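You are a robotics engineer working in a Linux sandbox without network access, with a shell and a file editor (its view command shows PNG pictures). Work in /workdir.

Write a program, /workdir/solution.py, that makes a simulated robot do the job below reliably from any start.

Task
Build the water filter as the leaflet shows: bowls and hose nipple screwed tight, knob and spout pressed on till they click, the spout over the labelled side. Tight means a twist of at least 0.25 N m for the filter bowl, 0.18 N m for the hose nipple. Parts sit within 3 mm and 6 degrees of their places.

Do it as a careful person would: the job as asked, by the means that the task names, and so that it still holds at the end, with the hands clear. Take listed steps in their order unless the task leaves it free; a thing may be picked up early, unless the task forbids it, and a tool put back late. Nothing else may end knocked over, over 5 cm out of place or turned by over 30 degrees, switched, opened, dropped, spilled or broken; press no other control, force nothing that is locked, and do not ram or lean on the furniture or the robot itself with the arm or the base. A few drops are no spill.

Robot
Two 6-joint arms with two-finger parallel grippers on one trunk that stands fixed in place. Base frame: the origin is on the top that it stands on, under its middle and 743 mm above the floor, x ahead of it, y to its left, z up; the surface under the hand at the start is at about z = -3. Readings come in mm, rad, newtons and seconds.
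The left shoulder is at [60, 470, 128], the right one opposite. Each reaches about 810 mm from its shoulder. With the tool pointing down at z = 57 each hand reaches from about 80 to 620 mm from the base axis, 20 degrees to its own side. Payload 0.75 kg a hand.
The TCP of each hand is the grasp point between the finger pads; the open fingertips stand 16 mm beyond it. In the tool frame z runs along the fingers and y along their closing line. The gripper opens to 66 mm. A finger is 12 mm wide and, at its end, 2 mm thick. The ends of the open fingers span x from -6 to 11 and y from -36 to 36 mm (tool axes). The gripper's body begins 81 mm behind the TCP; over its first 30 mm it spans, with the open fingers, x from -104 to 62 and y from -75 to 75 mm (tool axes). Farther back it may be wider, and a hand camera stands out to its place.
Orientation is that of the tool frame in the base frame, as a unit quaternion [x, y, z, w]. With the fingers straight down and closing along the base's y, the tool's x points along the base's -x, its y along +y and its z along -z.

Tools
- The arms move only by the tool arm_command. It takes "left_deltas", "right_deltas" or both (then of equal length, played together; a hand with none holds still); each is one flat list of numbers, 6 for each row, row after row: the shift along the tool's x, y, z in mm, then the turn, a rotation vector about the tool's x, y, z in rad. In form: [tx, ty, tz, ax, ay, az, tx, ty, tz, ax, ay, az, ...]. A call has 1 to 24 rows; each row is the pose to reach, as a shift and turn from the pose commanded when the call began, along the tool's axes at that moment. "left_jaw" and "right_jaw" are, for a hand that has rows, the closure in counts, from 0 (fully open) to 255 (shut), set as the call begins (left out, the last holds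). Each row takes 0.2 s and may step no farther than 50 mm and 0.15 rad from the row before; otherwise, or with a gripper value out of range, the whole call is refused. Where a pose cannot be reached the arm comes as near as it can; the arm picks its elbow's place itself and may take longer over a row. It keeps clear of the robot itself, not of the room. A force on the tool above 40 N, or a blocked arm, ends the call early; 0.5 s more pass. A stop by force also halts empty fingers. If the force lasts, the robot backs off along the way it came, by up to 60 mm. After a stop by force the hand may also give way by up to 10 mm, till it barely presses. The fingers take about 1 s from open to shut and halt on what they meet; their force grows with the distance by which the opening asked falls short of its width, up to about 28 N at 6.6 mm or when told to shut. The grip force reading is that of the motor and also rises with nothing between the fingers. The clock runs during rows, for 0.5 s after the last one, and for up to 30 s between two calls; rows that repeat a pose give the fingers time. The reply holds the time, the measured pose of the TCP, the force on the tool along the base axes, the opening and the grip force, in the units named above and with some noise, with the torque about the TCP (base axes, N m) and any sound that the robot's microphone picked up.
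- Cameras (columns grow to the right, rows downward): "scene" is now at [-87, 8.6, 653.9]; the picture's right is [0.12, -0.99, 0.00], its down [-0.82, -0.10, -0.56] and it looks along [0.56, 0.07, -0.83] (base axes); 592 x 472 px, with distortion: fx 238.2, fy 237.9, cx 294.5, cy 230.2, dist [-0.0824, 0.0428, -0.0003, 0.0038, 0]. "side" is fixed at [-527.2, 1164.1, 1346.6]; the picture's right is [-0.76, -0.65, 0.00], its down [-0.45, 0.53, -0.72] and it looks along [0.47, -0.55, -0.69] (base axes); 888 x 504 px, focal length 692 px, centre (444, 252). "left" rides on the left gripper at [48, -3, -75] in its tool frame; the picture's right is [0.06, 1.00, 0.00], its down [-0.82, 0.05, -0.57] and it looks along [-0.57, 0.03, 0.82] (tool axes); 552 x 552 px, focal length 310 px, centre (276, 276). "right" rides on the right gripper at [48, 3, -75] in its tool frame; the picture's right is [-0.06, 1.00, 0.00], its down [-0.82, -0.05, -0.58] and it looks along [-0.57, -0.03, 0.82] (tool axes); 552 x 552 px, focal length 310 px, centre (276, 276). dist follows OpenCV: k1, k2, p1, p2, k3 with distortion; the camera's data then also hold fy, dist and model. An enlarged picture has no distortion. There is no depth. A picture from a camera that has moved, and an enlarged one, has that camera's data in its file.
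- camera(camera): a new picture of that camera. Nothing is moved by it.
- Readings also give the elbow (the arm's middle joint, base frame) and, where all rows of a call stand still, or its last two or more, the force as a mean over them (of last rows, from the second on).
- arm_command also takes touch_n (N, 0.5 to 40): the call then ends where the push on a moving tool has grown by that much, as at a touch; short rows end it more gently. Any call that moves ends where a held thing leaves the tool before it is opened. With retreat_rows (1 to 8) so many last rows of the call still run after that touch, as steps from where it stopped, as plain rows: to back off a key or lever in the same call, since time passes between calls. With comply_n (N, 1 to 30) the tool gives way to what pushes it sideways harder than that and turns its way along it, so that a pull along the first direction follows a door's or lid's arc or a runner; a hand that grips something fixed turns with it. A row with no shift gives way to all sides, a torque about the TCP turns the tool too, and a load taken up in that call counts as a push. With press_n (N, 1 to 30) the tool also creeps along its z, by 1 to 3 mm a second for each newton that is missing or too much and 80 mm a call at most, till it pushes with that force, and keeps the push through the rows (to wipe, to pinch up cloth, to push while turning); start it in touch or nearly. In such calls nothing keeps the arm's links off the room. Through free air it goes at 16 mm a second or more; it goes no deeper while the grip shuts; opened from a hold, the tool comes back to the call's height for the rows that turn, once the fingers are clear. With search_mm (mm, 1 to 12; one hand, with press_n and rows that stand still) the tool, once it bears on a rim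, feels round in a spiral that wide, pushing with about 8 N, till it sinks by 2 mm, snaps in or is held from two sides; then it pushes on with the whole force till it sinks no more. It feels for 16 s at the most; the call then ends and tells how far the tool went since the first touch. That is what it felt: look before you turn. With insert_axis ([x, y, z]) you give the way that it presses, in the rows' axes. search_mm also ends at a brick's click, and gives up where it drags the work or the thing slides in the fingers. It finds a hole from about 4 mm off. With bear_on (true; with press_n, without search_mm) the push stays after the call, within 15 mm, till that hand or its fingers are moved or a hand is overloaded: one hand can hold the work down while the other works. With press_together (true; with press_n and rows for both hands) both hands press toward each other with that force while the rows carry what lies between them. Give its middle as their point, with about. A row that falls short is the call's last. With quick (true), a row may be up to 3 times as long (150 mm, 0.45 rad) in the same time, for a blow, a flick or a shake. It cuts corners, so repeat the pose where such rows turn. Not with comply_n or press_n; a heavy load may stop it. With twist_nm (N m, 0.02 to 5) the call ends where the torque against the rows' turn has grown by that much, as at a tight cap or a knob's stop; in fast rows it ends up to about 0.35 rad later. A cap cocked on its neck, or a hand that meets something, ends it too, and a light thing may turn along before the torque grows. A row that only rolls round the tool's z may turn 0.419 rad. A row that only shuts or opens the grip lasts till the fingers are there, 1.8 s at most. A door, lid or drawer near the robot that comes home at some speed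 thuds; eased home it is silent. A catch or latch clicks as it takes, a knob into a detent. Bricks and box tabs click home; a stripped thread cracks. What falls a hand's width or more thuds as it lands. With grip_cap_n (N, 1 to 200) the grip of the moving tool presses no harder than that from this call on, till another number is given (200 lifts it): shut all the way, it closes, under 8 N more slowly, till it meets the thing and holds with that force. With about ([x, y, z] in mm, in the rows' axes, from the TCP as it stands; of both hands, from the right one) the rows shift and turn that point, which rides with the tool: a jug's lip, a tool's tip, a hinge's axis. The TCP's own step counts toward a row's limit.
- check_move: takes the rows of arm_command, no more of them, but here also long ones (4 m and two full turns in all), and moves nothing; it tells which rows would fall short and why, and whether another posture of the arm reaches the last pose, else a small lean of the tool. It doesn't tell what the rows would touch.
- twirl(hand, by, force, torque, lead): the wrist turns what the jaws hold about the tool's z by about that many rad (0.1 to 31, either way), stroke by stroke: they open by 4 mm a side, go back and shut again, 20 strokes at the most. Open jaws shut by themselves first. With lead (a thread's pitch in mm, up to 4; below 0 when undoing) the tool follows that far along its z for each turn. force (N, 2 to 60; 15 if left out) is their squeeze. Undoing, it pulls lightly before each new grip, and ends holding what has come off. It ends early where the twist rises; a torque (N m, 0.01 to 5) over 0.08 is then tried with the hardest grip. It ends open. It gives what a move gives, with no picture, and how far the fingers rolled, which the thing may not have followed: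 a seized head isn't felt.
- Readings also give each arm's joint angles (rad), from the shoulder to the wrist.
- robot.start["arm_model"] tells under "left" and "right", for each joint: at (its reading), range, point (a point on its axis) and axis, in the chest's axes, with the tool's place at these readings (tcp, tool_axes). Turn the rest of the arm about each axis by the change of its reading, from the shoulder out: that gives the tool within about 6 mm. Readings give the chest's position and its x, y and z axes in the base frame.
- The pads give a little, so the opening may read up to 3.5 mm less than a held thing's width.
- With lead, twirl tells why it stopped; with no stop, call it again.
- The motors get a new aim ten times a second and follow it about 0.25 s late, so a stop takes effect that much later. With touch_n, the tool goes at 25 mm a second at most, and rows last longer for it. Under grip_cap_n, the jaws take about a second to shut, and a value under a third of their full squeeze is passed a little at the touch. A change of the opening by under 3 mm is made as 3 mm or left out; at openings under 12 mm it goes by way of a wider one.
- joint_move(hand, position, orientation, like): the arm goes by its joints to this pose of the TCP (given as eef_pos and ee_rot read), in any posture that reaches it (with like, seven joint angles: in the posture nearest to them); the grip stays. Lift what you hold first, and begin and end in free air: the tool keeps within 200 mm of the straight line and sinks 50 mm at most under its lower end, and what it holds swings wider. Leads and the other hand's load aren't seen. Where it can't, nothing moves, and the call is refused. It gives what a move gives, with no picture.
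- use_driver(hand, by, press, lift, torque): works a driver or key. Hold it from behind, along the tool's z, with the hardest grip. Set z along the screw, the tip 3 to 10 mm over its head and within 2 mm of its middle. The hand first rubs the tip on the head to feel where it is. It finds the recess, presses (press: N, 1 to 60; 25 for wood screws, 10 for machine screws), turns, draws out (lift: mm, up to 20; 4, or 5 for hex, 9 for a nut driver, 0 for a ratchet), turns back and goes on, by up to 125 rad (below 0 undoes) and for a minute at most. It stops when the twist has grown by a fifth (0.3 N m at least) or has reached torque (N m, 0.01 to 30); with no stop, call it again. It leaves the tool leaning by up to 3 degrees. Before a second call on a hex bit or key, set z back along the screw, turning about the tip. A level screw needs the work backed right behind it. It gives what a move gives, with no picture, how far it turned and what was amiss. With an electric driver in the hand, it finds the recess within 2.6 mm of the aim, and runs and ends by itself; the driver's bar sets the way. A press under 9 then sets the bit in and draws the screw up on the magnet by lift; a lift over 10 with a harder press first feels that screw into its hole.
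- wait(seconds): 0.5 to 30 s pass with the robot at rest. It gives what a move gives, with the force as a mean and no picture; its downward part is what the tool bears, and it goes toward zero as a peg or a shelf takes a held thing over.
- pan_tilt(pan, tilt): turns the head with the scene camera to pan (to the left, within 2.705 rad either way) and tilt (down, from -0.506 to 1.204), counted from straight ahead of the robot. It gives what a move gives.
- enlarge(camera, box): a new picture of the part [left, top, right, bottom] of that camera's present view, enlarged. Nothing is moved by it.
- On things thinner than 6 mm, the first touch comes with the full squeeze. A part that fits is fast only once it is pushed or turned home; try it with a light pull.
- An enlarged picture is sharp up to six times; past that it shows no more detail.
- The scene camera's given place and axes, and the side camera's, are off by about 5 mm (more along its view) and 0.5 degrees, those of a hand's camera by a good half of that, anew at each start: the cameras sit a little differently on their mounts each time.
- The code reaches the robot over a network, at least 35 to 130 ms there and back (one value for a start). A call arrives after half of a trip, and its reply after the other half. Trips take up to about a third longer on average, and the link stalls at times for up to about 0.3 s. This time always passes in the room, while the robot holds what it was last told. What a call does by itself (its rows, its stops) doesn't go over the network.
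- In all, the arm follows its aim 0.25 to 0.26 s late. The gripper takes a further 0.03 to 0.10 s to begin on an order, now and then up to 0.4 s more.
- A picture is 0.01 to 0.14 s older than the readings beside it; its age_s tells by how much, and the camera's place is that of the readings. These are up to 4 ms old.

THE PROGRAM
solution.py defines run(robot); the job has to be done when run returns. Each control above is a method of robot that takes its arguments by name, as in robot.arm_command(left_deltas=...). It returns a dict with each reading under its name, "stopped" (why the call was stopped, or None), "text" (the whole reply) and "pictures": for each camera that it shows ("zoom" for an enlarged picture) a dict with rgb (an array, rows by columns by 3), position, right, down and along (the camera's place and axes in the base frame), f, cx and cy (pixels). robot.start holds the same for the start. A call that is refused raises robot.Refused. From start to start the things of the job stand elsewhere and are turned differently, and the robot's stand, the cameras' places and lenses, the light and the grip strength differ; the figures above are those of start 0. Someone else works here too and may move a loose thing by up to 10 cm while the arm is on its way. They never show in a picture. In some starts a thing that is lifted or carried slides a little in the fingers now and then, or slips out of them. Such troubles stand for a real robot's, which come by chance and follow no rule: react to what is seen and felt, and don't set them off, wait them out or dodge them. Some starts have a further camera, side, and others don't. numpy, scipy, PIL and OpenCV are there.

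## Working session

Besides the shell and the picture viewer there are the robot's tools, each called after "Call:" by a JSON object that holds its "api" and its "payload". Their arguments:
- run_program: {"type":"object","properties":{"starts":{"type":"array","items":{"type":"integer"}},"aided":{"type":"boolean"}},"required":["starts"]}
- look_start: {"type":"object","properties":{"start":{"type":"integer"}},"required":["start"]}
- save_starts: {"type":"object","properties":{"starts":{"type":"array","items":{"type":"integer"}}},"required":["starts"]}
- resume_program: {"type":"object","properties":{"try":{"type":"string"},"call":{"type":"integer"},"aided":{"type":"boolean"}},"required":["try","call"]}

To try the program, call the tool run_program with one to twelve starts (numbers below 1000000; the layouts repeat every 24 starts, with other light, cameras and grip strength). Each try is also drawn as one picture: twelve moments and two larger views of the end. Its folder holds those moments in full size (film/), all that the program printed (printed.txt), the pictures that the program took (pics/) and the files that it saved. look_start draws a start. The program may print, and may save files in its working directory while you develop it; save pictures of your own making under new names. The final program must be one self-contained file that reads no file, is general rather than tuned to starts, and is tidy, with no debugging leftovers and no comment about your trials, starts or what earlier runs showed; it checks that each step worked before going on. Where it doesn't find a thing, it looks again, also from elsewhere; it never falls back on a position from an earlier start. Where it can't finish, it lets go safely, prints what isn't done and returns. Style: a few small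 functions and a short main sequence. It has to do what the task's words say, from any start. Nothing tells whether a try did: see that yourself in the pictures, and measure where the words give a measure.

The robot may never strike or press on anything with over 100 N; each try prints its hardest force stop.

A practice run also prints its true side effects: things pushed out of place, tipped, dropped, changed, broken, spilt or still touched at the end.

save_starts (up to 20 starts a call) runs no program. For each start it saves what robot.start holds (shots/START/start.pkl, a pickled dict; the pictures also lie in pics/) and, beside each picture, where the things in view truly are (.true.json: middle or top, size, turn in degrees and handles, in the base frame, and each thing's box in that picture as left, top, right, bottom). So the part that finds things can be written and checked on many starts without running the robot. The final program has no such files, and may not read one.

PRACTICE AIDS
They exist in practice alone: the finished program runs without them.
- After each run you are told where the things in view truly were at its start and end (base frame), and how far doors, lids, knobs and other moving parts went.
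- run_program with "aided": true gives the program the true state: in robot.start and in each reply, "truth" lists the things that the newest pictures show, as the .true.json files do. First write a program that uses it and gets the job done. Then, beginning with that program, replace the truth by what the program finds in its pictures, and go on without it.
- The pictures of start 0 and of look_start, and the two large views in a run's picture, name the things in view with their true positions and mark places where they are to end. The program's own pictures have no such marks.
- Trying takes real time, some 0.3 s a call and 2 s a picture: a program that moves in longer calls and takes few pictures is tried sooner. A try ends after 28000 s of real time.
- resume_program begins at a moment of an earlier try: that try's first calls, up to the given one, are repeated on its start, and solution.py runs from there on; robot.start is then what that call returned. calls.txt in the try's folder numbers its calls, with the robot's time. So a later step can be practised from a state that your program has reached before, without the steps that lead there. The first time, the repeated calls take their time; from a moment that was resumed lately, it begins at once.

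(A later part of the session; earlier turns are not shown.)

```bash
cd /workdir && cat src/f_handle.py
```

```text
# ------------------------------------------------------------------ taking and placing

HOVER = 50
TURNS = spin(Z, np.arange(24) * 15 * DEG)
# How far a part may be from where it is thought to be: a shift and a turn, along and about x, y and z.
STANDING = np.array([4, 4, 0.08, 0.001, 0.001, 0])
PLACED = np.array([1, 1, 3, 0.03, 0.03, 0])
HELD = np.array([0.1, 0.1, 0.1, 0.001, 0.003, 0])
SLIPPED = np.array([2, 0.3, 3, 0.02, 0.08, 0])


def holds(job, part):
    """The poses, in tool axes, in which a part may be held, and what each costs; setbacks vary the choice."""
    kind = part.kind
    sides = [-30.33, 30.33] if kind.form == 'seal' else [0]
    turns = np.r_[-135:-40:15, 45:140:15] * DEG if kind.form == 'spout' else [0]
    tilts = np.arange(-2.1, 2.15, 0.15) if part.toppled else np.arange(-0.6, 1.25, 0.15)
    tilt, side, turn = np.array(list(itertools.product(tilts, sides, turns))).T
    height = kind.floor * job.scale + 4 * abs(np.cos(tilt)) + 5.1 * abs(np.sin(tilt))
    beyond = 2 * np.sign(tilt) * (kind.form == 'spout')
    held = inv(spin(Z, turn) @ shift(beyond, side * job.scale, height) @ spin(Y, np.pi - tilt) @ shift(*-PINCH))
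    balls = job.balls(part)
    gaps = norm(apply(held, balls[:, :3])[:, :, None] - HAND_BALLS[:, :3], axis=3) - balls[:, 3:] - HAND_BALLS[:, 3]
    clear = gaps.min((1, 2)) > 7
    costs = 1.5 * abs(tilt - 0.1) + (3 * np.cos(turn) ** 2 if kind.form == 'spout' else 0)
    costs += 8 * np.maximum(abs(tilt) - 1.7, 0) + 0.4 * job.setbacks * RANDOM.random(len(costs))
    return held[clear], costs[clear]


def jaw_room(job, part):
    """The opening with which the fingers come to a part and leave it."""
    play = {'seal': 11, 'spout': 26}.get(part.name, 7 if part.toppled else 18)
    return min(part.kind.waist * job.scale + play, 66)


def easiest(job, arm, part, pose, held, height):
    """For each hold, the cost of the easiest way to take or leave the part at a pose, and how it is turned for that."""
    turns = TURNS[:1] if part.kind.form == 'spout' else TURNS
    tools = pose @ turns @ inv(held)[:, None]
    stations = [tools @ shift(z=-back) for back in (0, HOVER / 2, HOVER)]
    stations += [shift(z=up) @ tools for up in (height / 2, height)]
    costs = strain(arm, np.stack(stations, 2).reshape(-1, 5, 4, 4), jaw_room(job, part), job.solids(part))
    costs = costs.reshape(len(held), -1)
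    return costs.min(1), turns[costs.argmin(1)]


def rise(job, part, pose):
    """How far the part has to go up from a pose to be free."""
    if job.over_head(pose):
        return max(job.head[2, 3] + part.kind.top * job.scale - pose[2, 3], 0) + 14
    return 35


def plan(job, part, source, goal):
    """The cheapest way for one hand to move the part from one pose to another: cost, arm, hold and first turn."""
    held, costs = holds(job, part)
    plans = []
    for arm in job.arms:
        taking, turns = easiest(job, arm, part, source, held, rise(job, part, source))
        total = costs + taking
        if np.isfinite(total).any():
            total += easiest(job, arm, part, goal, held, rise(job, part, goal))[0]
        plans.append((total.min(), arm, held[total.argmin()], turns[total.argmin()]))
    return min(plans, key=lambda entry: entry[0])


def free_spots(job, part, near):
    """A few poses on open table, the roomiest near a point first; a toppled part may also lie there."""
    grid = np.mgrid[90:480:15.0, -450:451:15.0, job.table + 5:job.table + 6].reshape(3, -1).T
    size = max(part.kind.radius, part.toppled * (part.kind.height / 2 - 10))
    room = np.min([solid.distance(grid) for solid in job.clutter(part)], 0) - size
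    merits = np.minimum(room, 55) - 0.15 * norm((grid - near)[:, :2] * [0.4, 1], axis=1)
    spots = apart([(merit, shift(*spot[:2], job.table)) for merit, spot in zip(merits[room > 20], grid[room > 20])], 60)
    rests = job.rests(part)[:len(HEADINGS):6] if part.toppled else []
    return [pose for _, pose in spots[:6]] + [pose @ rest for _, pose in spots[:3] for rest in rests]


def close_ups(job, arm, part):
    middle, size = job.middle(part), job.scale * (part.kind.radius + 0.4 * part.kind.height) + 16
    views = [arm.look(middle, size)]
    if part.name == 'spout' or job.over_head(part.pose):
        views.append(job.overlook(middle, 1.4 * size, masked=part.name != 'spout'))
    for view in views:
        view.blockers = job.blockers(part)
    return views


def best_fit(job, part, views, doubt, frame):
    """The score and pose of the part in the views, where its pose is known within `doubt` about `frame`."""
    shape = job.shape(part.kind.form, part.kind.colour)
    if part.toppled:
        doubt = doubt + [0, 0, 0.3, 0.01, 0.01, 0.02] * doubt[:1]
    elif part.name == 'spout':
        doubt = doubt + [0, 0, 0.3, 0.005, 0.005, 0.001] * doubt[:1]
    guesses = [part.pose, hunt(views, shape, part.pose, doubt, frame, max(doubt[0], 2))]
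    return best(sighting(views, shape, guess, doubt, frame) for guess in guesses)


def adopt_pose(job, part, pose, views):
    """Takes a fitted pose for the part's; over the head, the spout's heading goes by its arc alone."""
    part.pose, part.last_known = pose, origin(pose)
    if part.name == 'spout' and job.over_head(pose):
        turns, arc = np.arange(-45, 45.1, 0.5) * DEG, job.shape('arc')
        scores = [match(views[-1], arc, turned[None], 0.7)[0] for turned in pose @ spin(Z, turns)]
        part.pose = pose @ spin(Z, turns[np.argmax(scores - np.minimum(0.25 * abs(turns), 0.08))])


def examine(job, arm, part, doubt, least=SEEN):
    """Measures the pose of a part that isn't carried; tells whether it is there, with at `least` that score."""
    views = close_ups(job, arm, part)
    score, pose = best_fit(job, part, views, doubt, shift(*origin(part.pose)))
    part.lost = score < least
    if not part.lost:
        adopt_pose(job, part, pose, views)
    return not part.lost


def check_place(job, arm, part, doubt):
    if not examine(job, arm, part, doubt):
        raise Trouble(f'the {part.name} is not where it was')


def in_grip(job, arm, part):
    waist = part.kind.waist * job.scale
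    return abs(arm.gap + 1 - waist) < 2.3 + 0.05 * waist


def check_grip(job, arm, part):
    if not in_grip(job, arm, part):
        raise Trouble(f'the {part.name} is not in the hand')


def swung_fit(job, part, views, pinch):
    """The score and pose of a part that may have swung or slid far between the fingers."""
    shape, found = job.shape(part.kind.form, part.kind.colour), []
    slides = shift(*np.mgrid[-15:16:1.5, 0:1, -27:28:1.5].reshape(3, -1))
    for swing in spin(Y, np.arange(-54, 55, 3) * DEG):
        poses = pinch @ swing @ slides @ inv(pinch) @ part.pose
        scores = sum(match(view, shape, poses, 1.5) for view in views)
        found.append((scores.max(), poses[scores.argmax()]))
    return best(sighting(views, shape, pose, SLIPPED, pinch) for _, pose in apart(found, 0)[:5])


def check_hold(job, arm):
    """Measures how the part sits in the hand; tells how far its foot has slipped."""
    part, before = arm.part, arm.held
    check_grip(job, arm, part)
    part.pose = arm.pose @ arm.held
    pinch = arm.pose @ shift(*PINCH) @ spin(Y, np.arctan2(arm.held[0, 2], arm.held[2, 2]))
    views = close_ups(job, arm, part)
    fits = [best_fit(job, part, views, doubt, pinch) for doubt in (HELD, SLIPPED)]
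    if best(fits)[0] < 0.45:
        fits.append(swung_fit(job, part, views, pinch))
    _, score, pose = best((weight * score, score, pose) for weight, (score, pose) in zip((1, 0.76, 0.6), fits))
    if score < SEEN:
        raise Trouble(f'the {part.name} has shifted in the hand')
    adopt_pose(job, part, pose, views)
    arm.held = inv(arm.pose) @ part.pose
    return norm(origin(arm.held - before))


def approach(job, arm, tool, opening):
    """Brings the empty hand to hover behind a pose."""
    arm.opening = opening
    job.go(arm, arm.within_reach(tool @ shift(z=-HOVER)))


def close_on(job, arm, part, tool, squeeze=200):
    """Slides the open fingers round a part and grips it."""
    arm.glide(tool, 8, free=False)
    if arm.miss(tool, PINCH) @ tool[:3, 2] < -7:
        raise Trouble(f'the fingers do not get round the {part.name}')
    arm.settle(tool, PINCH, 0.85, 1)
    arm.grip(0, squeeze)
    check_grip(job, arm, part)


def grasp(job, part, goal):
    """Takes hold of a part in the way that suits its goal; gives the arm."""
    cost, arm, held, turn = plan(job, part, part.pose, goal)
    if not np.isfinite(cost):
        raise Trouble(f'no hand gets to the {part.name}')
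    hand, short = turn @ inv(held), shift(z=-min(part.kind.height - part.kind.floor + 8, 24))
    approach(job, arm, part.pose @ hand, max(jaw_room(job, part), 40))
    check_place(job, arm, part, STANDING)
    arm.opening = jaw_room(job, part)
    arm.glide(part.pose @ hand @ short, 10)
    check_place(job, arm, part, STANDING / 2)
    tool = part.pose @ hand
    arm.settle(tool @ short, PINCH, 1.2, 2)
    close_on(job, arm, part, tool)
    examine(job, arm, part, STANDING / 4)
    part.lost = False  # the grip has told that it is there, even if the fingers hide it
    arm.part, arm.held, arm.source = part, inv(arm.pose) @ part.pose, part.pose
    return arm


def lift(job, arm):
    """Lifts the held part free; one that stands crooked in the head is first set upright."""
    pose = arm.pose @ arm.held
    if job.over_head(pose) and 0.07 < lean(pose) < 0.4:
        arm.glide(shift(z=4) @ righted(pose) @ inv(arm.held), 6, free=False)
    arm.glide(shift(z=rise(job, arm.part, arm.pose @ arm.held)) @ arm.pose, 10, free=False)


def carry(job, arm, goals):
    """Carries the held part to over the first goal that it can be put on; gives that, turned as suits the arm."""
    for goal in goals:
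        height = rise(job, arm.part, goal)
        (cost,), (turn,) = easiest(job, arm, arm.part, goal, arm.held[None], height)
        if np.isfinite(cost):
            job.go(arm, arm.angles(shift(z=height) @ goal @ turn @ inv(arm.held)))
            return goal @ turn
    raise Trouble(f'the {arm.part.name} cannot be put down as it is held')


def line_up(job, arm, goal, height):
    """Holds the part so high over its goal; gives the goal as it now is."""
    if job.over_head(goal):
        goal = track_head(job) @ goal
    tool = shift(z=height) @ goal @ inv(arm.held)
    arm.glide(tool, 12)
    arm.settle(tool, origin(arm.held), 0.7)
    return goal


def lower(arm, goal, height):
    """Lowers the held part onto a pose from so far above it, until it bears; tells how far above it stopped."""
    tip, seated = origin(arm.held), goal @ inv(arm.held)
    give = arm.pose[2, 3] - arm.tool(arm.q + sag(arm.q, 2.5) - sag(arm.q))[2, 3]
    for up in np.linspace(height, -0.5, int(height / 3) + 2)[1:]:
        arm.nudge(shift(z=up) @ seated, tip, free=False)
        if arm.miss(seated, tip)[2] > up + 1.2 + give:
            break
    return arm.miss(seated, tip)[2]


def insert(arm, goal, depth):
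    """Lowers the held part from just above its mouth, pushing harder the deeper it gets; tells how far it is short."""
    short = lower(arm, goal, depth + 3)
    for force in np.arange(4, arm.part.kind.force + 1, 4):
        if 0.8 < short < depth - force / 8:
            arm.push(arm.angles(shift(z=-min(short, 3)) @ arm.pose), force)
            short = arm.miss(goal @ inv(arm.held), origin(arm.held))[2]
    return short


def put(job, arm, goal, depth):
    """Carries the held part over its goal and brings it down; it has little play on the last `depth` of the way."""
    part, height = arm.part, rise(job, arm.part, goal)
    for _ in range(3):
        goal = carry(job, arm, [goal])
        if check_hold(job, arm) < 5:
            break
    for stop in (height - 6, depth + 12) if height > depth + 50 else ():
        goal = line_up(job, arm, goal, stop)
        check_hold(job, arm)
    for attempt in range(6):
        goal = line_up(job, arm, goal, depth + 3)
        if insert(arm, goal, depth) < max(2 + 0.3 * attempt, 0.55 * depth):
            part.pose = goal
            return
        arm.glide(shift(z=depth + 9) @ goal @ inv(arm.held), 6, free=False)
        check_hold(job, arm)
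    raise Trouble(f'the {part.name} does not go in')


def back_off(arm):
    tool = arm.pose
    arm.glide(tool @ shift(z=-HOVER / 2), 10, free=False)
    arm.opening = max(arm.opening, 40)
    arm.glide(tool @ shift(z=-HOVER))


def let_go(job, arm):
    arm.follow([arm.q], free=False)
    arm.part.pose = arm.pose @ arm.held
    arm.grip(jaw_room(job, arm.part))
    arm.part = None
    back_off(arm)


def put_back(job, arm):
    """Frees a hand of its part: that stays where it has gone into the head, and else goes back where it was."""
    part, pose = arm.part, arm.pose @ arm.held
    arm.grip(0)
    if arm.gap < 0.7:
        arm.part, part.pose, part.lost, part.last_known = None, None, True, origin(pose)
        return
    if not job.over_head(pose) or pose[2, 3] > job.on_head(0, 0, part.kind.mouth)[2, 3]:
        if job.over_head(pose):
            lift(job, arm)
        spots = [*arm.source @ TURNS[::3], *free_spots(job, part, origin(pose))]
        spot = carry(job, arm, sorted(spots, key=lambda spot: lean(spot) > 0.4))
        lower(arm, line_up(job, arm, spot, 25), 25)
    let_go(job, arm)


def clear_hands(job):
    """Empties both hands and parks them."""
    for arm in job.arms:
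        if arm.part is not None:
            put_back(job, arm)
        if not arm.parked:
            arm.grip(max(arm.opening, arm.gap + 10))
            job.park(arm)
```

```bash
cd /workdir && cat dev/t_yaw.py && cat dev/lib.py && cat src/z_dev.py src/x_swivel.py
```

```text
exec(open('/workdir/dev/lib.py').read())
TRUE = {'030_start144': -94, '030_start146': -92, '030_start147': -97, '030_start149': -90, '030_start154': -96, '030_start157': -95, '030_start158': -90, '030_start163': -93}
ims = []
for r in sorted(sum((glob.glob('/workdir/runs/%s_*' % k) for k in sys.argv[1:]), [])):
    D = pickle.load(open(r + '/log.pkl', 'rb')); H = D['state']['head']; name = r.split('/')[-1]
    ask = lambda p: to_vector(inv(H @ spin(Z, np.pi)) @ p)[5] / DEG
    out = []
    for f in [f for f in chosen(D) if f['form'] == 'spout' and f['what'] in ('check_hold', 'inspect')][-2:]:
        v = view_of(D, f['views'][-1], f['scale']); pose = f['pose']
        S = Shape([Tube(SPOUT_LINE[15:], 4.9)], '', f['scale'])
        slides = shift(*np.mgrid[-3:3.1:1, -6:6.1:0.5, 0:1].reshape(3, -1))
        turns = np.arange(-15, 15.1, 0.5) * DEG
        sc = np.array([match(v, S, slides @ t, 0.7) for t in pose @ spin(Z, turns)])
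        i, j = np.unravel_index(sc.argmax(), sc.shape); p2 = slides[j] @ pose @ spin(Z, turns[i])
        p3, share = refine([v], S, p2, np.array([2, 2, 2, 0, 0, 0.05]), reaches=(1.6, 1, 0.6))
        up = shift(*origin(H @ shift(*np.array([*OUTLET, 0]) * f['scale']))[:2], pose[2, 3]) @ spin(Z, to_vector(H)[5] + np.pi)
        s1 = [match(v, Shape(PIECES['arc'], '', f['scale']), t[None], .7)[0] for t in up @ spin(Z, turns)]
        out.append('%s %.1f tilt %s -> 2D %.1f (%.2f %s) ref %.1f | upright %.1f (%.2f)' % (f['what'][:4], ask(pose), np.round(pose[:2, 2] / DEG, 1), ask(p2), sc.max(), origin(slides[j])[:2], ask(p3), turns[np.argmax(s1)] / DEG, max(s1)))
        if name[-3:] in ('147', '158'): ims += [draw(v, S, pose), draw(v, S, p2)]
    print(name, 'true %.1f' % (TRUE.get(name, np.nan) + 90 - to_vector(H)[5] / DEG), *out, sep='\n   ')
sheet(ims, cols=4)
import os; os.environ['OMP_NUM_THREADS']='1'; os.environ['OPENBLAS_NUM_THREADS']='1'
import pickle, sys, re, glob, time, numpy as np
sys.path.insert(0,'/workdir')
for _f in sorted(glob.glob('/workdir/src/[a-w]_*.py')): exec(compile(open(_f).read(), _f, 'exec'))
np.set_printoptions(precision=2, suppress=True, linewidth=200)
from mont import mont
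class FakeRobot:
    class Refused(Exception): pass
    start = pickle.load(open('/workdir/shots/0/start.pkl','rb'))
def restore(job, st):
    job.head, job.scale, job.rack, job.stand, job.scene_pose = (st[k] for k in ('head','scale','rack','stand','scene_pose'))
    job.leaflet = Solid(**st['leaflet']) if 'leaflet' in st else Solid(shift(570, job.head[1, 3] + 100, job.table) @ LEAFLET_LEAN @ shift(154), 10, -150, 10, (154, 215))
    for a,e,b,g in zip(job.arms, st['errors'], st['brackets'], st['gains']): a.errors, a.bracket, a.camera.gain = e, b, g
    for p,(pose,fitted) in zip(job.parts, st['parts']): p.pose, p.fitted, p.lost = pose, fitted, pose is None
    return job
def load(run): return pickle.load(open(glob.glob('/workdir/runs/%s/log.pkl' % run)[0],'rb'))
def sub(path, old, new):
    path = glob.glob('/workdir/src/%s*.py' % path)[0]
    s = open(path).read(); assert s.count(old) == 1, (path, old, s.count(old)); open(path, 'w').write(s.replace(old, new))
def view_of(D, entry, scale):
    k, pose, blockers = entry; d = D['views'][k]
    v = View(dict(d, rgb=np.zeros((8,8,3))), pose); v.rgb = cv2.imdecode(d['jpg'], 1).astype(np.float32) / .8; v.clear = cv2.imdecode(d['clear'], 0)
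    v.blockers = [(Shape(PIECES[f], '', scale), p) for f, p in blockers]; return v
def draw(v,S,p,size=300,half=None,dots=True):
    P,_=v.outline(S,p); uv=v.project(apply(p,P if len(P) else S.core)); lo,hi=uv.min(0),uv.max(0); m=(lo+hi)/2; h=half or (hi-lo).max()*.7; k=size/2/h
    im=cv2.warpAffine(np.clip(v.rgb,0,255).astype(np.uint8),np.array([[k,0,size/2-m[0]*k],[0,k,size/2-m[1]*k]]),(size,size))
    for u,c in zip((uv-m)*k+size/2,v.read(v.clear,uv)) if dots else (): cv2.circle(im,tuple(np.round(u*16).astype(int)),14,(0,255,0) if c else (255,0,255),-1,cv2.LINE_AA,4)
    return im
def shape_of(f): return Shape(PIECES[f['form']], f['colour'], f['scale'])
def label(im, text): cv2.putText(im, text, (3, 12), 0, .4, (0,0,0), 3); cv2.putText(im, text, (3, 12), 0, .4, (255,255,0), 1); return im
def sheet(ims, out='/workdir/tmp/s.png', cols=5):
    ims = list(ims); ims += [np.zeros_like(ims[0])] * (-len(ims) % cols if len(ims) > cols else 0)
    cv2.imwrite(out, np.vstack([np.hstack(ims[i:i+cols]) for i in range(0, len(ims), cols)])[..., ::-1])
TN = {'sieve':'sieve','nipple':'nipple','seal':'seal','cartridge':'cartridge','plug':'plug','bowl':'bowl','knob':'knob','spout':'spout'}
HT = {k.form: k.height for k in KINDS.values()}
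def chosen(D):
    out = []
    for n in sorted({f['n'] for f in D['fits'] if 'best_fit' in f['by']}):
        f = max((f for f in D['fits'] if f['n'] == n and 'best_fit' in f['by']), key=lambda f: (f.get('chosen', 0), f.get('score', 0)))
        f['what'] = next(b for b in f['by'][f['by'].index('best_fit') + 1:] if b not in ('examine', 'check_place', '<genexpr>', '<listcomp>')); f['first'] = next(g for g in D['fits'] if g['n'] == n and 'best_fit' in g['by'])
        c = next(c for c in D['calls'] if c['n'] == n); f['mid'] = origin(f['pose'] @ shift(z=HT[f['form']] * f['scale'] / 2))
        T = [t for t in c['r'].get('truth') or [] if f['form'] in t['name']]
        f['truth'] = min(T, key=lambda t: norm(t['centre'] - f['mid'])) if T else None
        out.append(f)
    return out
def true_frame(F):
    A = np.array([f['mid'] for f in F if f['truth'] and f['what'] != 'check_hold' and f['form'] != 'spout']); B = np.array([f['truth']['centre'] for f in F if f['truth'] and f['what'] != 'check_hold' and f['form'] != 'spout'])
    c = A.mean(0); x = solve(lambda x: (apply(shift(*c) @ to_pose(x * [20,20,20,.004,.004,.01]) @ shift(*-c), B) - A).ravel() / .5, np.zeros(6), 100, 3)
    x = solve(lambda x: (apply(shift(*c) @ to_pose(x * [20,20,20,.004,.004,.01]) @ shift(*-c), B) - A).ravel() / .5, x, 2, 5)
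    return shift(*c) @ to_pose(x * [20,20,20,.004,.004,.01]) @ shift(*-c)


# ---- development only
import resource, pickle, sys, time, traceback, base64
np.set_printoptions(precision=1, suppress=True, linewidth=200)
DEV = dict(n=0, t=0, views=[], fits=[], calls=[], truth=[], job=None, states=[])
LOG = open('log.txt', 'w')
def say(*a): print('[%d %.0fs]' % (DEV['n'], DEV['t']), *a, file=LOG, flush=True)
def stack(k=6):
    f = sys._getframe(2); names = []
    while f and len(names) < k:
        if f.f_code.co_name not in names[-1:] and f.f_code.co_name != 'wrapped': names.append(f.f_code.co_name)
        f = f.f_back
    return names
def hook(owner, name, before=None, after=None):
    space = globals() if owner is None else None
    inner = space[name] if owner is None else getattr(owner, name)
    def wrapped(*a, **k):
        memo = before(*a, **k) if before else None
        out = inner(*a, **k)
        if after: after(out, memo, *a, **k)
        return out
    if owner is None: space[name] = wrapped
    else: setattr(owner, name, wrapped)
def a_call(r, memo, self, control, **kw):
    DEV['n'] += 1; DEV['t'] = self.readings['t']
    if r.get('truth'): DEV['truth'] = r['truth']
    DEV['calls'].append(dict(n=DEV['n'], control=control, by=stack(), kw=kw, r={k: v for k, v in r.items() if k != 'pictures'}))
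    news = [l for l in r['text'].split('\n') if control in ('arm_command', 'joint_move') and l and not l.startswith(('left_', 'right_', 'chest', 'head pan', 'left joints', 'right joints', 't:'))]
    if news or r.get('stopped'): say('NEWS', stack()[1:5], r.get('stopped'), news)
hook(Link, 'call', None, a_call)
def form(shape): return next((k for k, p in PIECES.items() if p is shape.pieces), 'fingers').replace('riser', 'spout')
def a_refine(out, memo, views, shape, pose, spread, frame=None, reaches=None):
    for v in views:
        if not hasattr(v, 'id'):
            v.id = len(DEV['views'])
            DEV['views'].append(dict(n=DEV['n'], f=v.focal, cx=v.centre[0] + .5, cy=v.centre[1] + .5, clear=cv2.imencode('.png', v.clear)[1], jpg=cv2.imencode('.jpg', np.clip(v.rgb * .8, 0, 255).astype(np.uint8), [1, 95, 7, 0x111111])[1]))
    DEV['fits'].append(dict(n=DEV['n'], by=stack(8), views=[(v.id, v.pose, [(form(s), p) for s, p in v.blockers]) for v in views], form=form(shape), colour=shape.colour, scale=shape.scale, start=pose, spread=spread, frame=frame, pose=out[0], share=out[1]))
hook(None, 'refine', None, a_refine)
hook(None, 'sighting', None, lambda out, memo, *a, **k: DEV['fits'][-1].update(score=out[0]))
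hook(Job, '__init__', None, lambda out, memo, self, robot: DEV.update(job=self))
def state(job):
    return dict(n=DEV['n'], head=job.head, scale=job.scale, rack=job.rack, stand=job.stand, leaflet=vars(job.leaflet), scene_pose=job.scene_pose, errors=[a.errors for a in job.arms], brackets=[a.bracket for a in job.arms], gains=[a.camera.gain for a in job.arms] + [job.scene.gain], parts=[(p.pose, p.fitted) for p in job.parts], arms=[(a.aim, a.aim_known, a.opening, a.droop.copy(), a.friction.copy()) for a in job.arms])
def b_fit(job, name, place):
    DEV['step'] = STEPS.index((name, place))
    if not job.setbacks: DEV['states'].append(state(job)); say('=== STEP', DEV['step'], name)
hook(None, 'fit', b_fit)
def tl(pose): return pose[:2, 2] / DEG
def a_examine(out, memo, job, arm, part=None, *a, **k):
    part = part or arm.part
    F = [f for f in DEV['fits'][-9:] if f['n'] == DEV['n']]
    for f in F: f['chosen'] = bool((origin(f['pose']) == origin(part.pose)).all()); f['pose'] = part.pose if f['chosen'] else f['pose']
    rel = inv(job.head) @ part.pose
    say(' see', stack()[0], part.name[:6], arm.name[0], 'score', ' '.join('%.2f' % f.get('score', 0) for f in F), 'moved', origin(part.pose - memo), 'tilt', tl(part.pose), 'head', origin(rel) / job.scale, 'gap %.1f' % arm.gap)
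hook(None, 'examine', lambda job, arm, part, *a, **k: part.pose, a_examine)
hook(None, 'check_hold', lambda job, arm: arm.pose @ arm.held, a_examine)
hook(Arm, 'settle', lambda *a, **k: DEV['n'], lambda out, n, arm, goal, tip, *a, **k: say('   settle', stack()[0], DEV['n'] - n, arm.miss(goal, tip)))
hook(None, 'lower', None, lambda out, memo, arm, goal, *a, **k: say('  lowered', arm.miss(goal @ inv(arm.held), origin(arm.held)), 'F', arm.link.readings[arm.name + '_force']))
hook(None, 'plan', None, lambda out, memo, job, part, *a: stack()[0] == 'grasp' and say(' take', part.name, out[1].name, origin(part.pose), 'lean %.0f' % (lean(part.pose) / DEG), 'cost %.1f tilt %.2f' % (out[0], np.arctan2(-out[2][0, 2], -out[2][2, 2]))))
hook(None, 'take_stock', lambda job, *a, **k: [(p.pose, p.lost) for p in job.parts], lambda out, memo, job, views, thorough=False: sum(m[1] for m in memo) < 16 and say(' STOCK', len(views), [(p.name, 'LOST') if p.lost else (p.name, origin(p.pose), round(lean(p.pose) / DEG)) for p, (pose, was) in zip(job.parts, memo) if was or norm(origin(pose - p.pose)) > 5]))
hook(None, 'check_hold', None, lambda out, memo, job, arm: out > 2.5 and say(' SLIP %.1f' % out, arm.part.name))
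hook(Arm, 'push', None, lambda out, memo, arm, q, force: say('   push', force, arm.miss(arm.tool(q), PINCH), 'F', arm.link.readings[arm.name + '_force']))
hook(Arm, 'roll', lambda arm, *a, **k: arm.q, lambda out, q, arm, *a, **k: k and say('   rolled %.2f' % (arm.q - q)[5], 'z %.1f' % ((arm.pose - DEV['job'].head)[2, 3] / DEV['job'].scale), 'F', arm.link.readings[arm.name + '_force'], 'M', arm.link.readings[arm.name + '_ft_torque'], arm.gap))
hook(None, 'track_head', lambda job: job.head, lambda out, h, job: say('  head', stack()[0], 'score', *['%.2f' % f['score'] for f in DEV['fits'][-4:] if f['n'] == DEV['n']], np.array2string(to_vector(inv(DEV['states'][0]['head']) @ job.head)[[0, 1, 5]] / [1, 1, DEG], precision=2)))
hook(None, 'tighten', lambda *a: DEV['n'], lambda out, n, job, arm, part: say('  tightened', part.name, '%.2f' % out, *['%.2f/%.0f' % (c['r'][arm.name + '_ft_torque'][2], c['r'][arm.name + '_opening']) for c in DEV['calls'] if c['n'] > n and c['by'][1] == 'tighten']))
hook(None, 'find_leaflet', None, lambda out, memo, job: say(' leaflet', origin(out.pose @ shift(-out.half[0])), out.half, DEV['fits'][-1].get('score')))
hook(Trouble, '__init__', lambda self, *a: say('TROUBLE', *a, stack()))
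RESUME = None
def resumed(robot):
    st = pickle.loads(base64.b64decode(RESUME))
    pictures = {name: robot.camera(camera=name)['pictures'][name] for name in ('left', 'right', 'scene')}
    robot.start = dict(robot.wait(seconds=.5), pictures=pictures)
    DEV['n'] = st['n'] + 4
    global get_bearings
    def get_bearings(job):
        job.head, job.scale, job.rack, job.stand, job.scene_pose = (st[k] for k in ('head', 'scale', 'rack', 'stand', 'scene_pose'))
        job.leaflet = Solid(**st['leaflet']) if 'leaflet' in st else Solid(shift(530, 0, job.table) @ LEAFLET_LEAN, 0, -150, 0, (340, 900))
        job.scene = Camera(job.link, 'scene', pictures['scene']); job.scene.gain = st['gains'][2]
        for a, e, b, g, s in zip(job.arms, st['errors'], st['brackets'], st['gains'], st['arms']):
            a.errors, a.bracket, a.camera.gain = e, b, g; a.aim, a.aim_known, a.opening, a.droop, a.friction = s
        for p, (pose, fitted) in zip(job.parts, st['parts']): p.pose, p.fitted, p.lost = pose, fitted, pose is None
    done = sum(f for _, f in st['parts'])
    global fit
    inner = fit
    def fit(job, name, place):
        if done <= STEPS.index((name, place)) < done + st['count']: inner(job, name, place)
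_run = run
def run(robot):
    t0 = time.time()
    try:
        if RESUME: resumed(robot)
        _run(robot)
    except Exception: traceback.print_exc(file=LOG); print(traceback.format_exc()[-200:])
    job = DEV.pop('job'); DEV['state'] = state(job); pickle.dump(DEV, open('log.pkl', 'wb')); LOG.flush()
    print('real %.0f s, cpu %.0f, %d MB' % (time.time() - t0, time.process_time(), resource.getrusage(0).ru_maxrss / 1024))

STEPS = STEPS[-1:]
_press_spout = press_spout
def press_spout(job, part, place):
    _press_spout(job, part, place)
    def yaw(): return [t['yaw'] for t in DEV['truth'] if 'spout' in t['name']]
    say('X before', yaw(), 'head %.1f' % (to_vector(job.head)[5] / DEG))
    arm = grasp(job, part, part.pose)
    arm.glide(arm.pose @ arm.held @ spin(Z, 10 * DEG) @ inv(arm.held), free=False)
    say('X twist', arm.twist, arm.force)
    let_go(job, arm)
    inspect(job, arm, part, place, part.kind.seat)
    say('X after', yaw(), 'head %.1f' % (to_vector(job.head)[5] / DEG), 'seen %.1f' % (to_vector(inv(target(job, part, place, 0)) @ part.pose)[5] / DEG))
```

```bash
cd /workdir && python dev/t_yaw.py 033; ls runs | tail -15; ls runs/033_start169; grep -i -h "spout" runs/033_start169/*.txt | head -30
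```

```text
033_start168
   true nan
   chec -0.2 tilt [-0.2 -0.4] -> 2D 0.3 (0.80 [-2.  1.]) ref 0.2 | upright 2.0 (0.74)
   insp 0.5 tilt [-0.2 -0. ] -> 2D -1.0 (0.79 [-3. -1.]) ref -2.1 | upright 0.5 (0.71)
033_start169
   true nan
   chec -0.2 tilt [-0.7 -0.4] -> 2D 0.3 (0.72 [-1.   0.5]) ref -0.6 | upright -1.0 (0.60)
   insp -1.8 tilt [-0.2  1.5] -> 2D -7.3 (0.63 [-3. -4.]) ref -7.3 | upright -5.0 (0.60)
033_start170
   true nan
   chec -0.1 tilt [-0.4 -0.2] -> 2D -0.1 (0.85 [-1.   0.5]) ref -0.8 | upright -1.0 (0.83)
   insp -0.1 tilt [0.1 1.2] -> 2D -1.6 (0.74 [-1.  -0.5]) ref -1.5 | upright -3.0 (0.70)
033_start171
   true nan
   chec 0.4 tilt [0.  0.5] -> 2D 0.9 (0.83 [0.  0.5]) ref 0.2 | upright 1.0 (0.79)
   insp 0.6 tilt [-0.1  0.6] -> 2D -1.4 (0.79 [-3. -1.]) ref -1.7 | upright -0.5 (0.72)
033_start172
   true nan
   chec -0.2 tilt [ 0.  -0.3] -> 2D -0.7 (0.77 [-3.  0.]) ref -0.4 | upright 1.5 (0.68)
   insp 0.4 tilt [-0.1  0.2] -> 2D 0.9 (0.81 [-1.   0.5]) ref -0.3 | upright -0.5 (0.75)
033_start173
   true nan
   chec 6.0 tilt [-0.9  0.1] -> 2D 4.5 (0.80 [-3. -1.]) ref 4.3 | upright 6.5 (0.63)
   insp -1.6 tilt [-0.2  0.4] -> 2D -2.1 (0.81 [ 0.  -0.5]) ref -2.2 | upright -2.0 (0.78)
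033_start174
   true nan
   chec 0.6 tilt [-0.6  0.8] -> 2D 1.1 (0.83 [-1.   0.5]) ref 0.9 | upright 6.0 (0.63)
   insp -0.0 tilt [-0.2  0.2] -> 2D -1.5 (0.82 [-1. -1.]) ref -2.0 | upright -0.5 (0.77)
033_start175
   true nan
   chec -0.0 tilt [-0.  -0.8] -> 2D 1.0 (0.78 [-3.   0.5]) ref 1.0 | upright 4.5 (0.59)
   insp 0.7 tilt [-0.2 -0. ] -> 2D -0.8 (0.79 [-2.  -1.5]) ref -0.7 | upright 0.5 (0.75)
033_start176
   true nan
   chec 0.8 tilt [-0.7 -1.4] -> 2D 5.8 (0.76 [-3.  4.]) ref 6.0 | upright 4.5 (0.67)
   insp -0.1 tilt [ 0.3 -0.4] -> 2D -1.1 (0.83 [-2. -1.]) ref -1.3 | upright 1.0 (0.82)
033_start177
   true nan
   chec -1.2 tilt [-0.4 -0.2] -> 2D 0.3 (0.86 [-2.  2.]) ref 0.6 | upright -0.5 (0.76)
   insp -0.0 tilt [0.  0.5] -> 2D 0.5 (0.76 [0.  0.5]) ref -0.3 | upright -1.5 (0.77)
033_start178
   true nan
   chec 0.1 tilt [ 0.2 -0.8] -> 2D 0.1 (0.75 [-1.  0.]) ref -0.5 | upright 0.5 (0.68)
   insp -0.5 tilt [-0.1  0.5] -> 2D -0.0 (0.78 [0.  0.5]) ref -0.8 | upright -1.5 (0.71)
033_start179
   true nan
   chec 0.2 tilt [0.1 0.2] -> 2D -1.8 (0.77 [-3.  -1.5]) ref -1.6 | upright -1.5 (0.73)
   insp -0.7 tilt [0.  0.6] -> 2D -1.7 (0.82 [-3. -1.]) ref -2.1 | upright -1.5 (0.79)
032_start23
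032_start38
032_start42
033_start168
033_start169
033_start170
033_start171
033_start172
033_start173
033_start174
033_start175
033_start176
033_start177
033_start178
033_start179
calls.txt
film
film.png
log.pkl
log.txt
pics
printed.txt
solution.py
[67 122s]  STOCK 8 [('spout', array([ 406.7, -438.4,   15.6]), 2)]
[809 1199s] === STEP 15 spout
[809 1199s]  take spout right [ 406.7 -438.4   15.6] lean 2 cost 2.5 tilt 0.75
[813 1209s]  see check_place spout r score 0.40 0.47 moved [-0.9  0.9  1.5] tilt [-2.   1.2] head [ 138.4 -465.2  -17.8] gap 40.0
[816 1211s]  see check_place spout r score 0.44 0.45 moved [-0.4  0.1  0.2] tilt [-1.9  1.3] head [ 138.  -465.1  -17.6] gap 35.1
[822 1217s]  see grasp spout r score 0.42 0.45 moved [-0.6  0.  -0.1] tilt [-1.2  1.1] head [ 137.4 -465.1  -17.7] gap 8.5
[826 1223s]  see put spout r score 0.38 0.43 0.43 0.45 0.41 0.31 0.36 0.33 0.20 moved [0.1 0.7 0.4] tilt [-0.7 -0.4] head [ -35.5 -186.2   35.7] gap 8.5
[842 1240s] NEWS ['push', 'press_home', 'press_spout', 'fasten'] None ['heard: snap']
[849 1245s]  see inspect spout r score 0.34 0.35 moved [ 1.  -1.2 -0.8] tilt [-0.2  1.5] head [ -36.2 -189.4    1.7] gap 40.7Traceback (most recent call last):
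  File "/workdir/dev/t_yaw.py", line 21, in <module>
    sheet(ims, cols=4)
    ~~~~~^^^^^^^^^^^^^
  File "<string>", line 32, in sheet
IndexError: list index out of range
```

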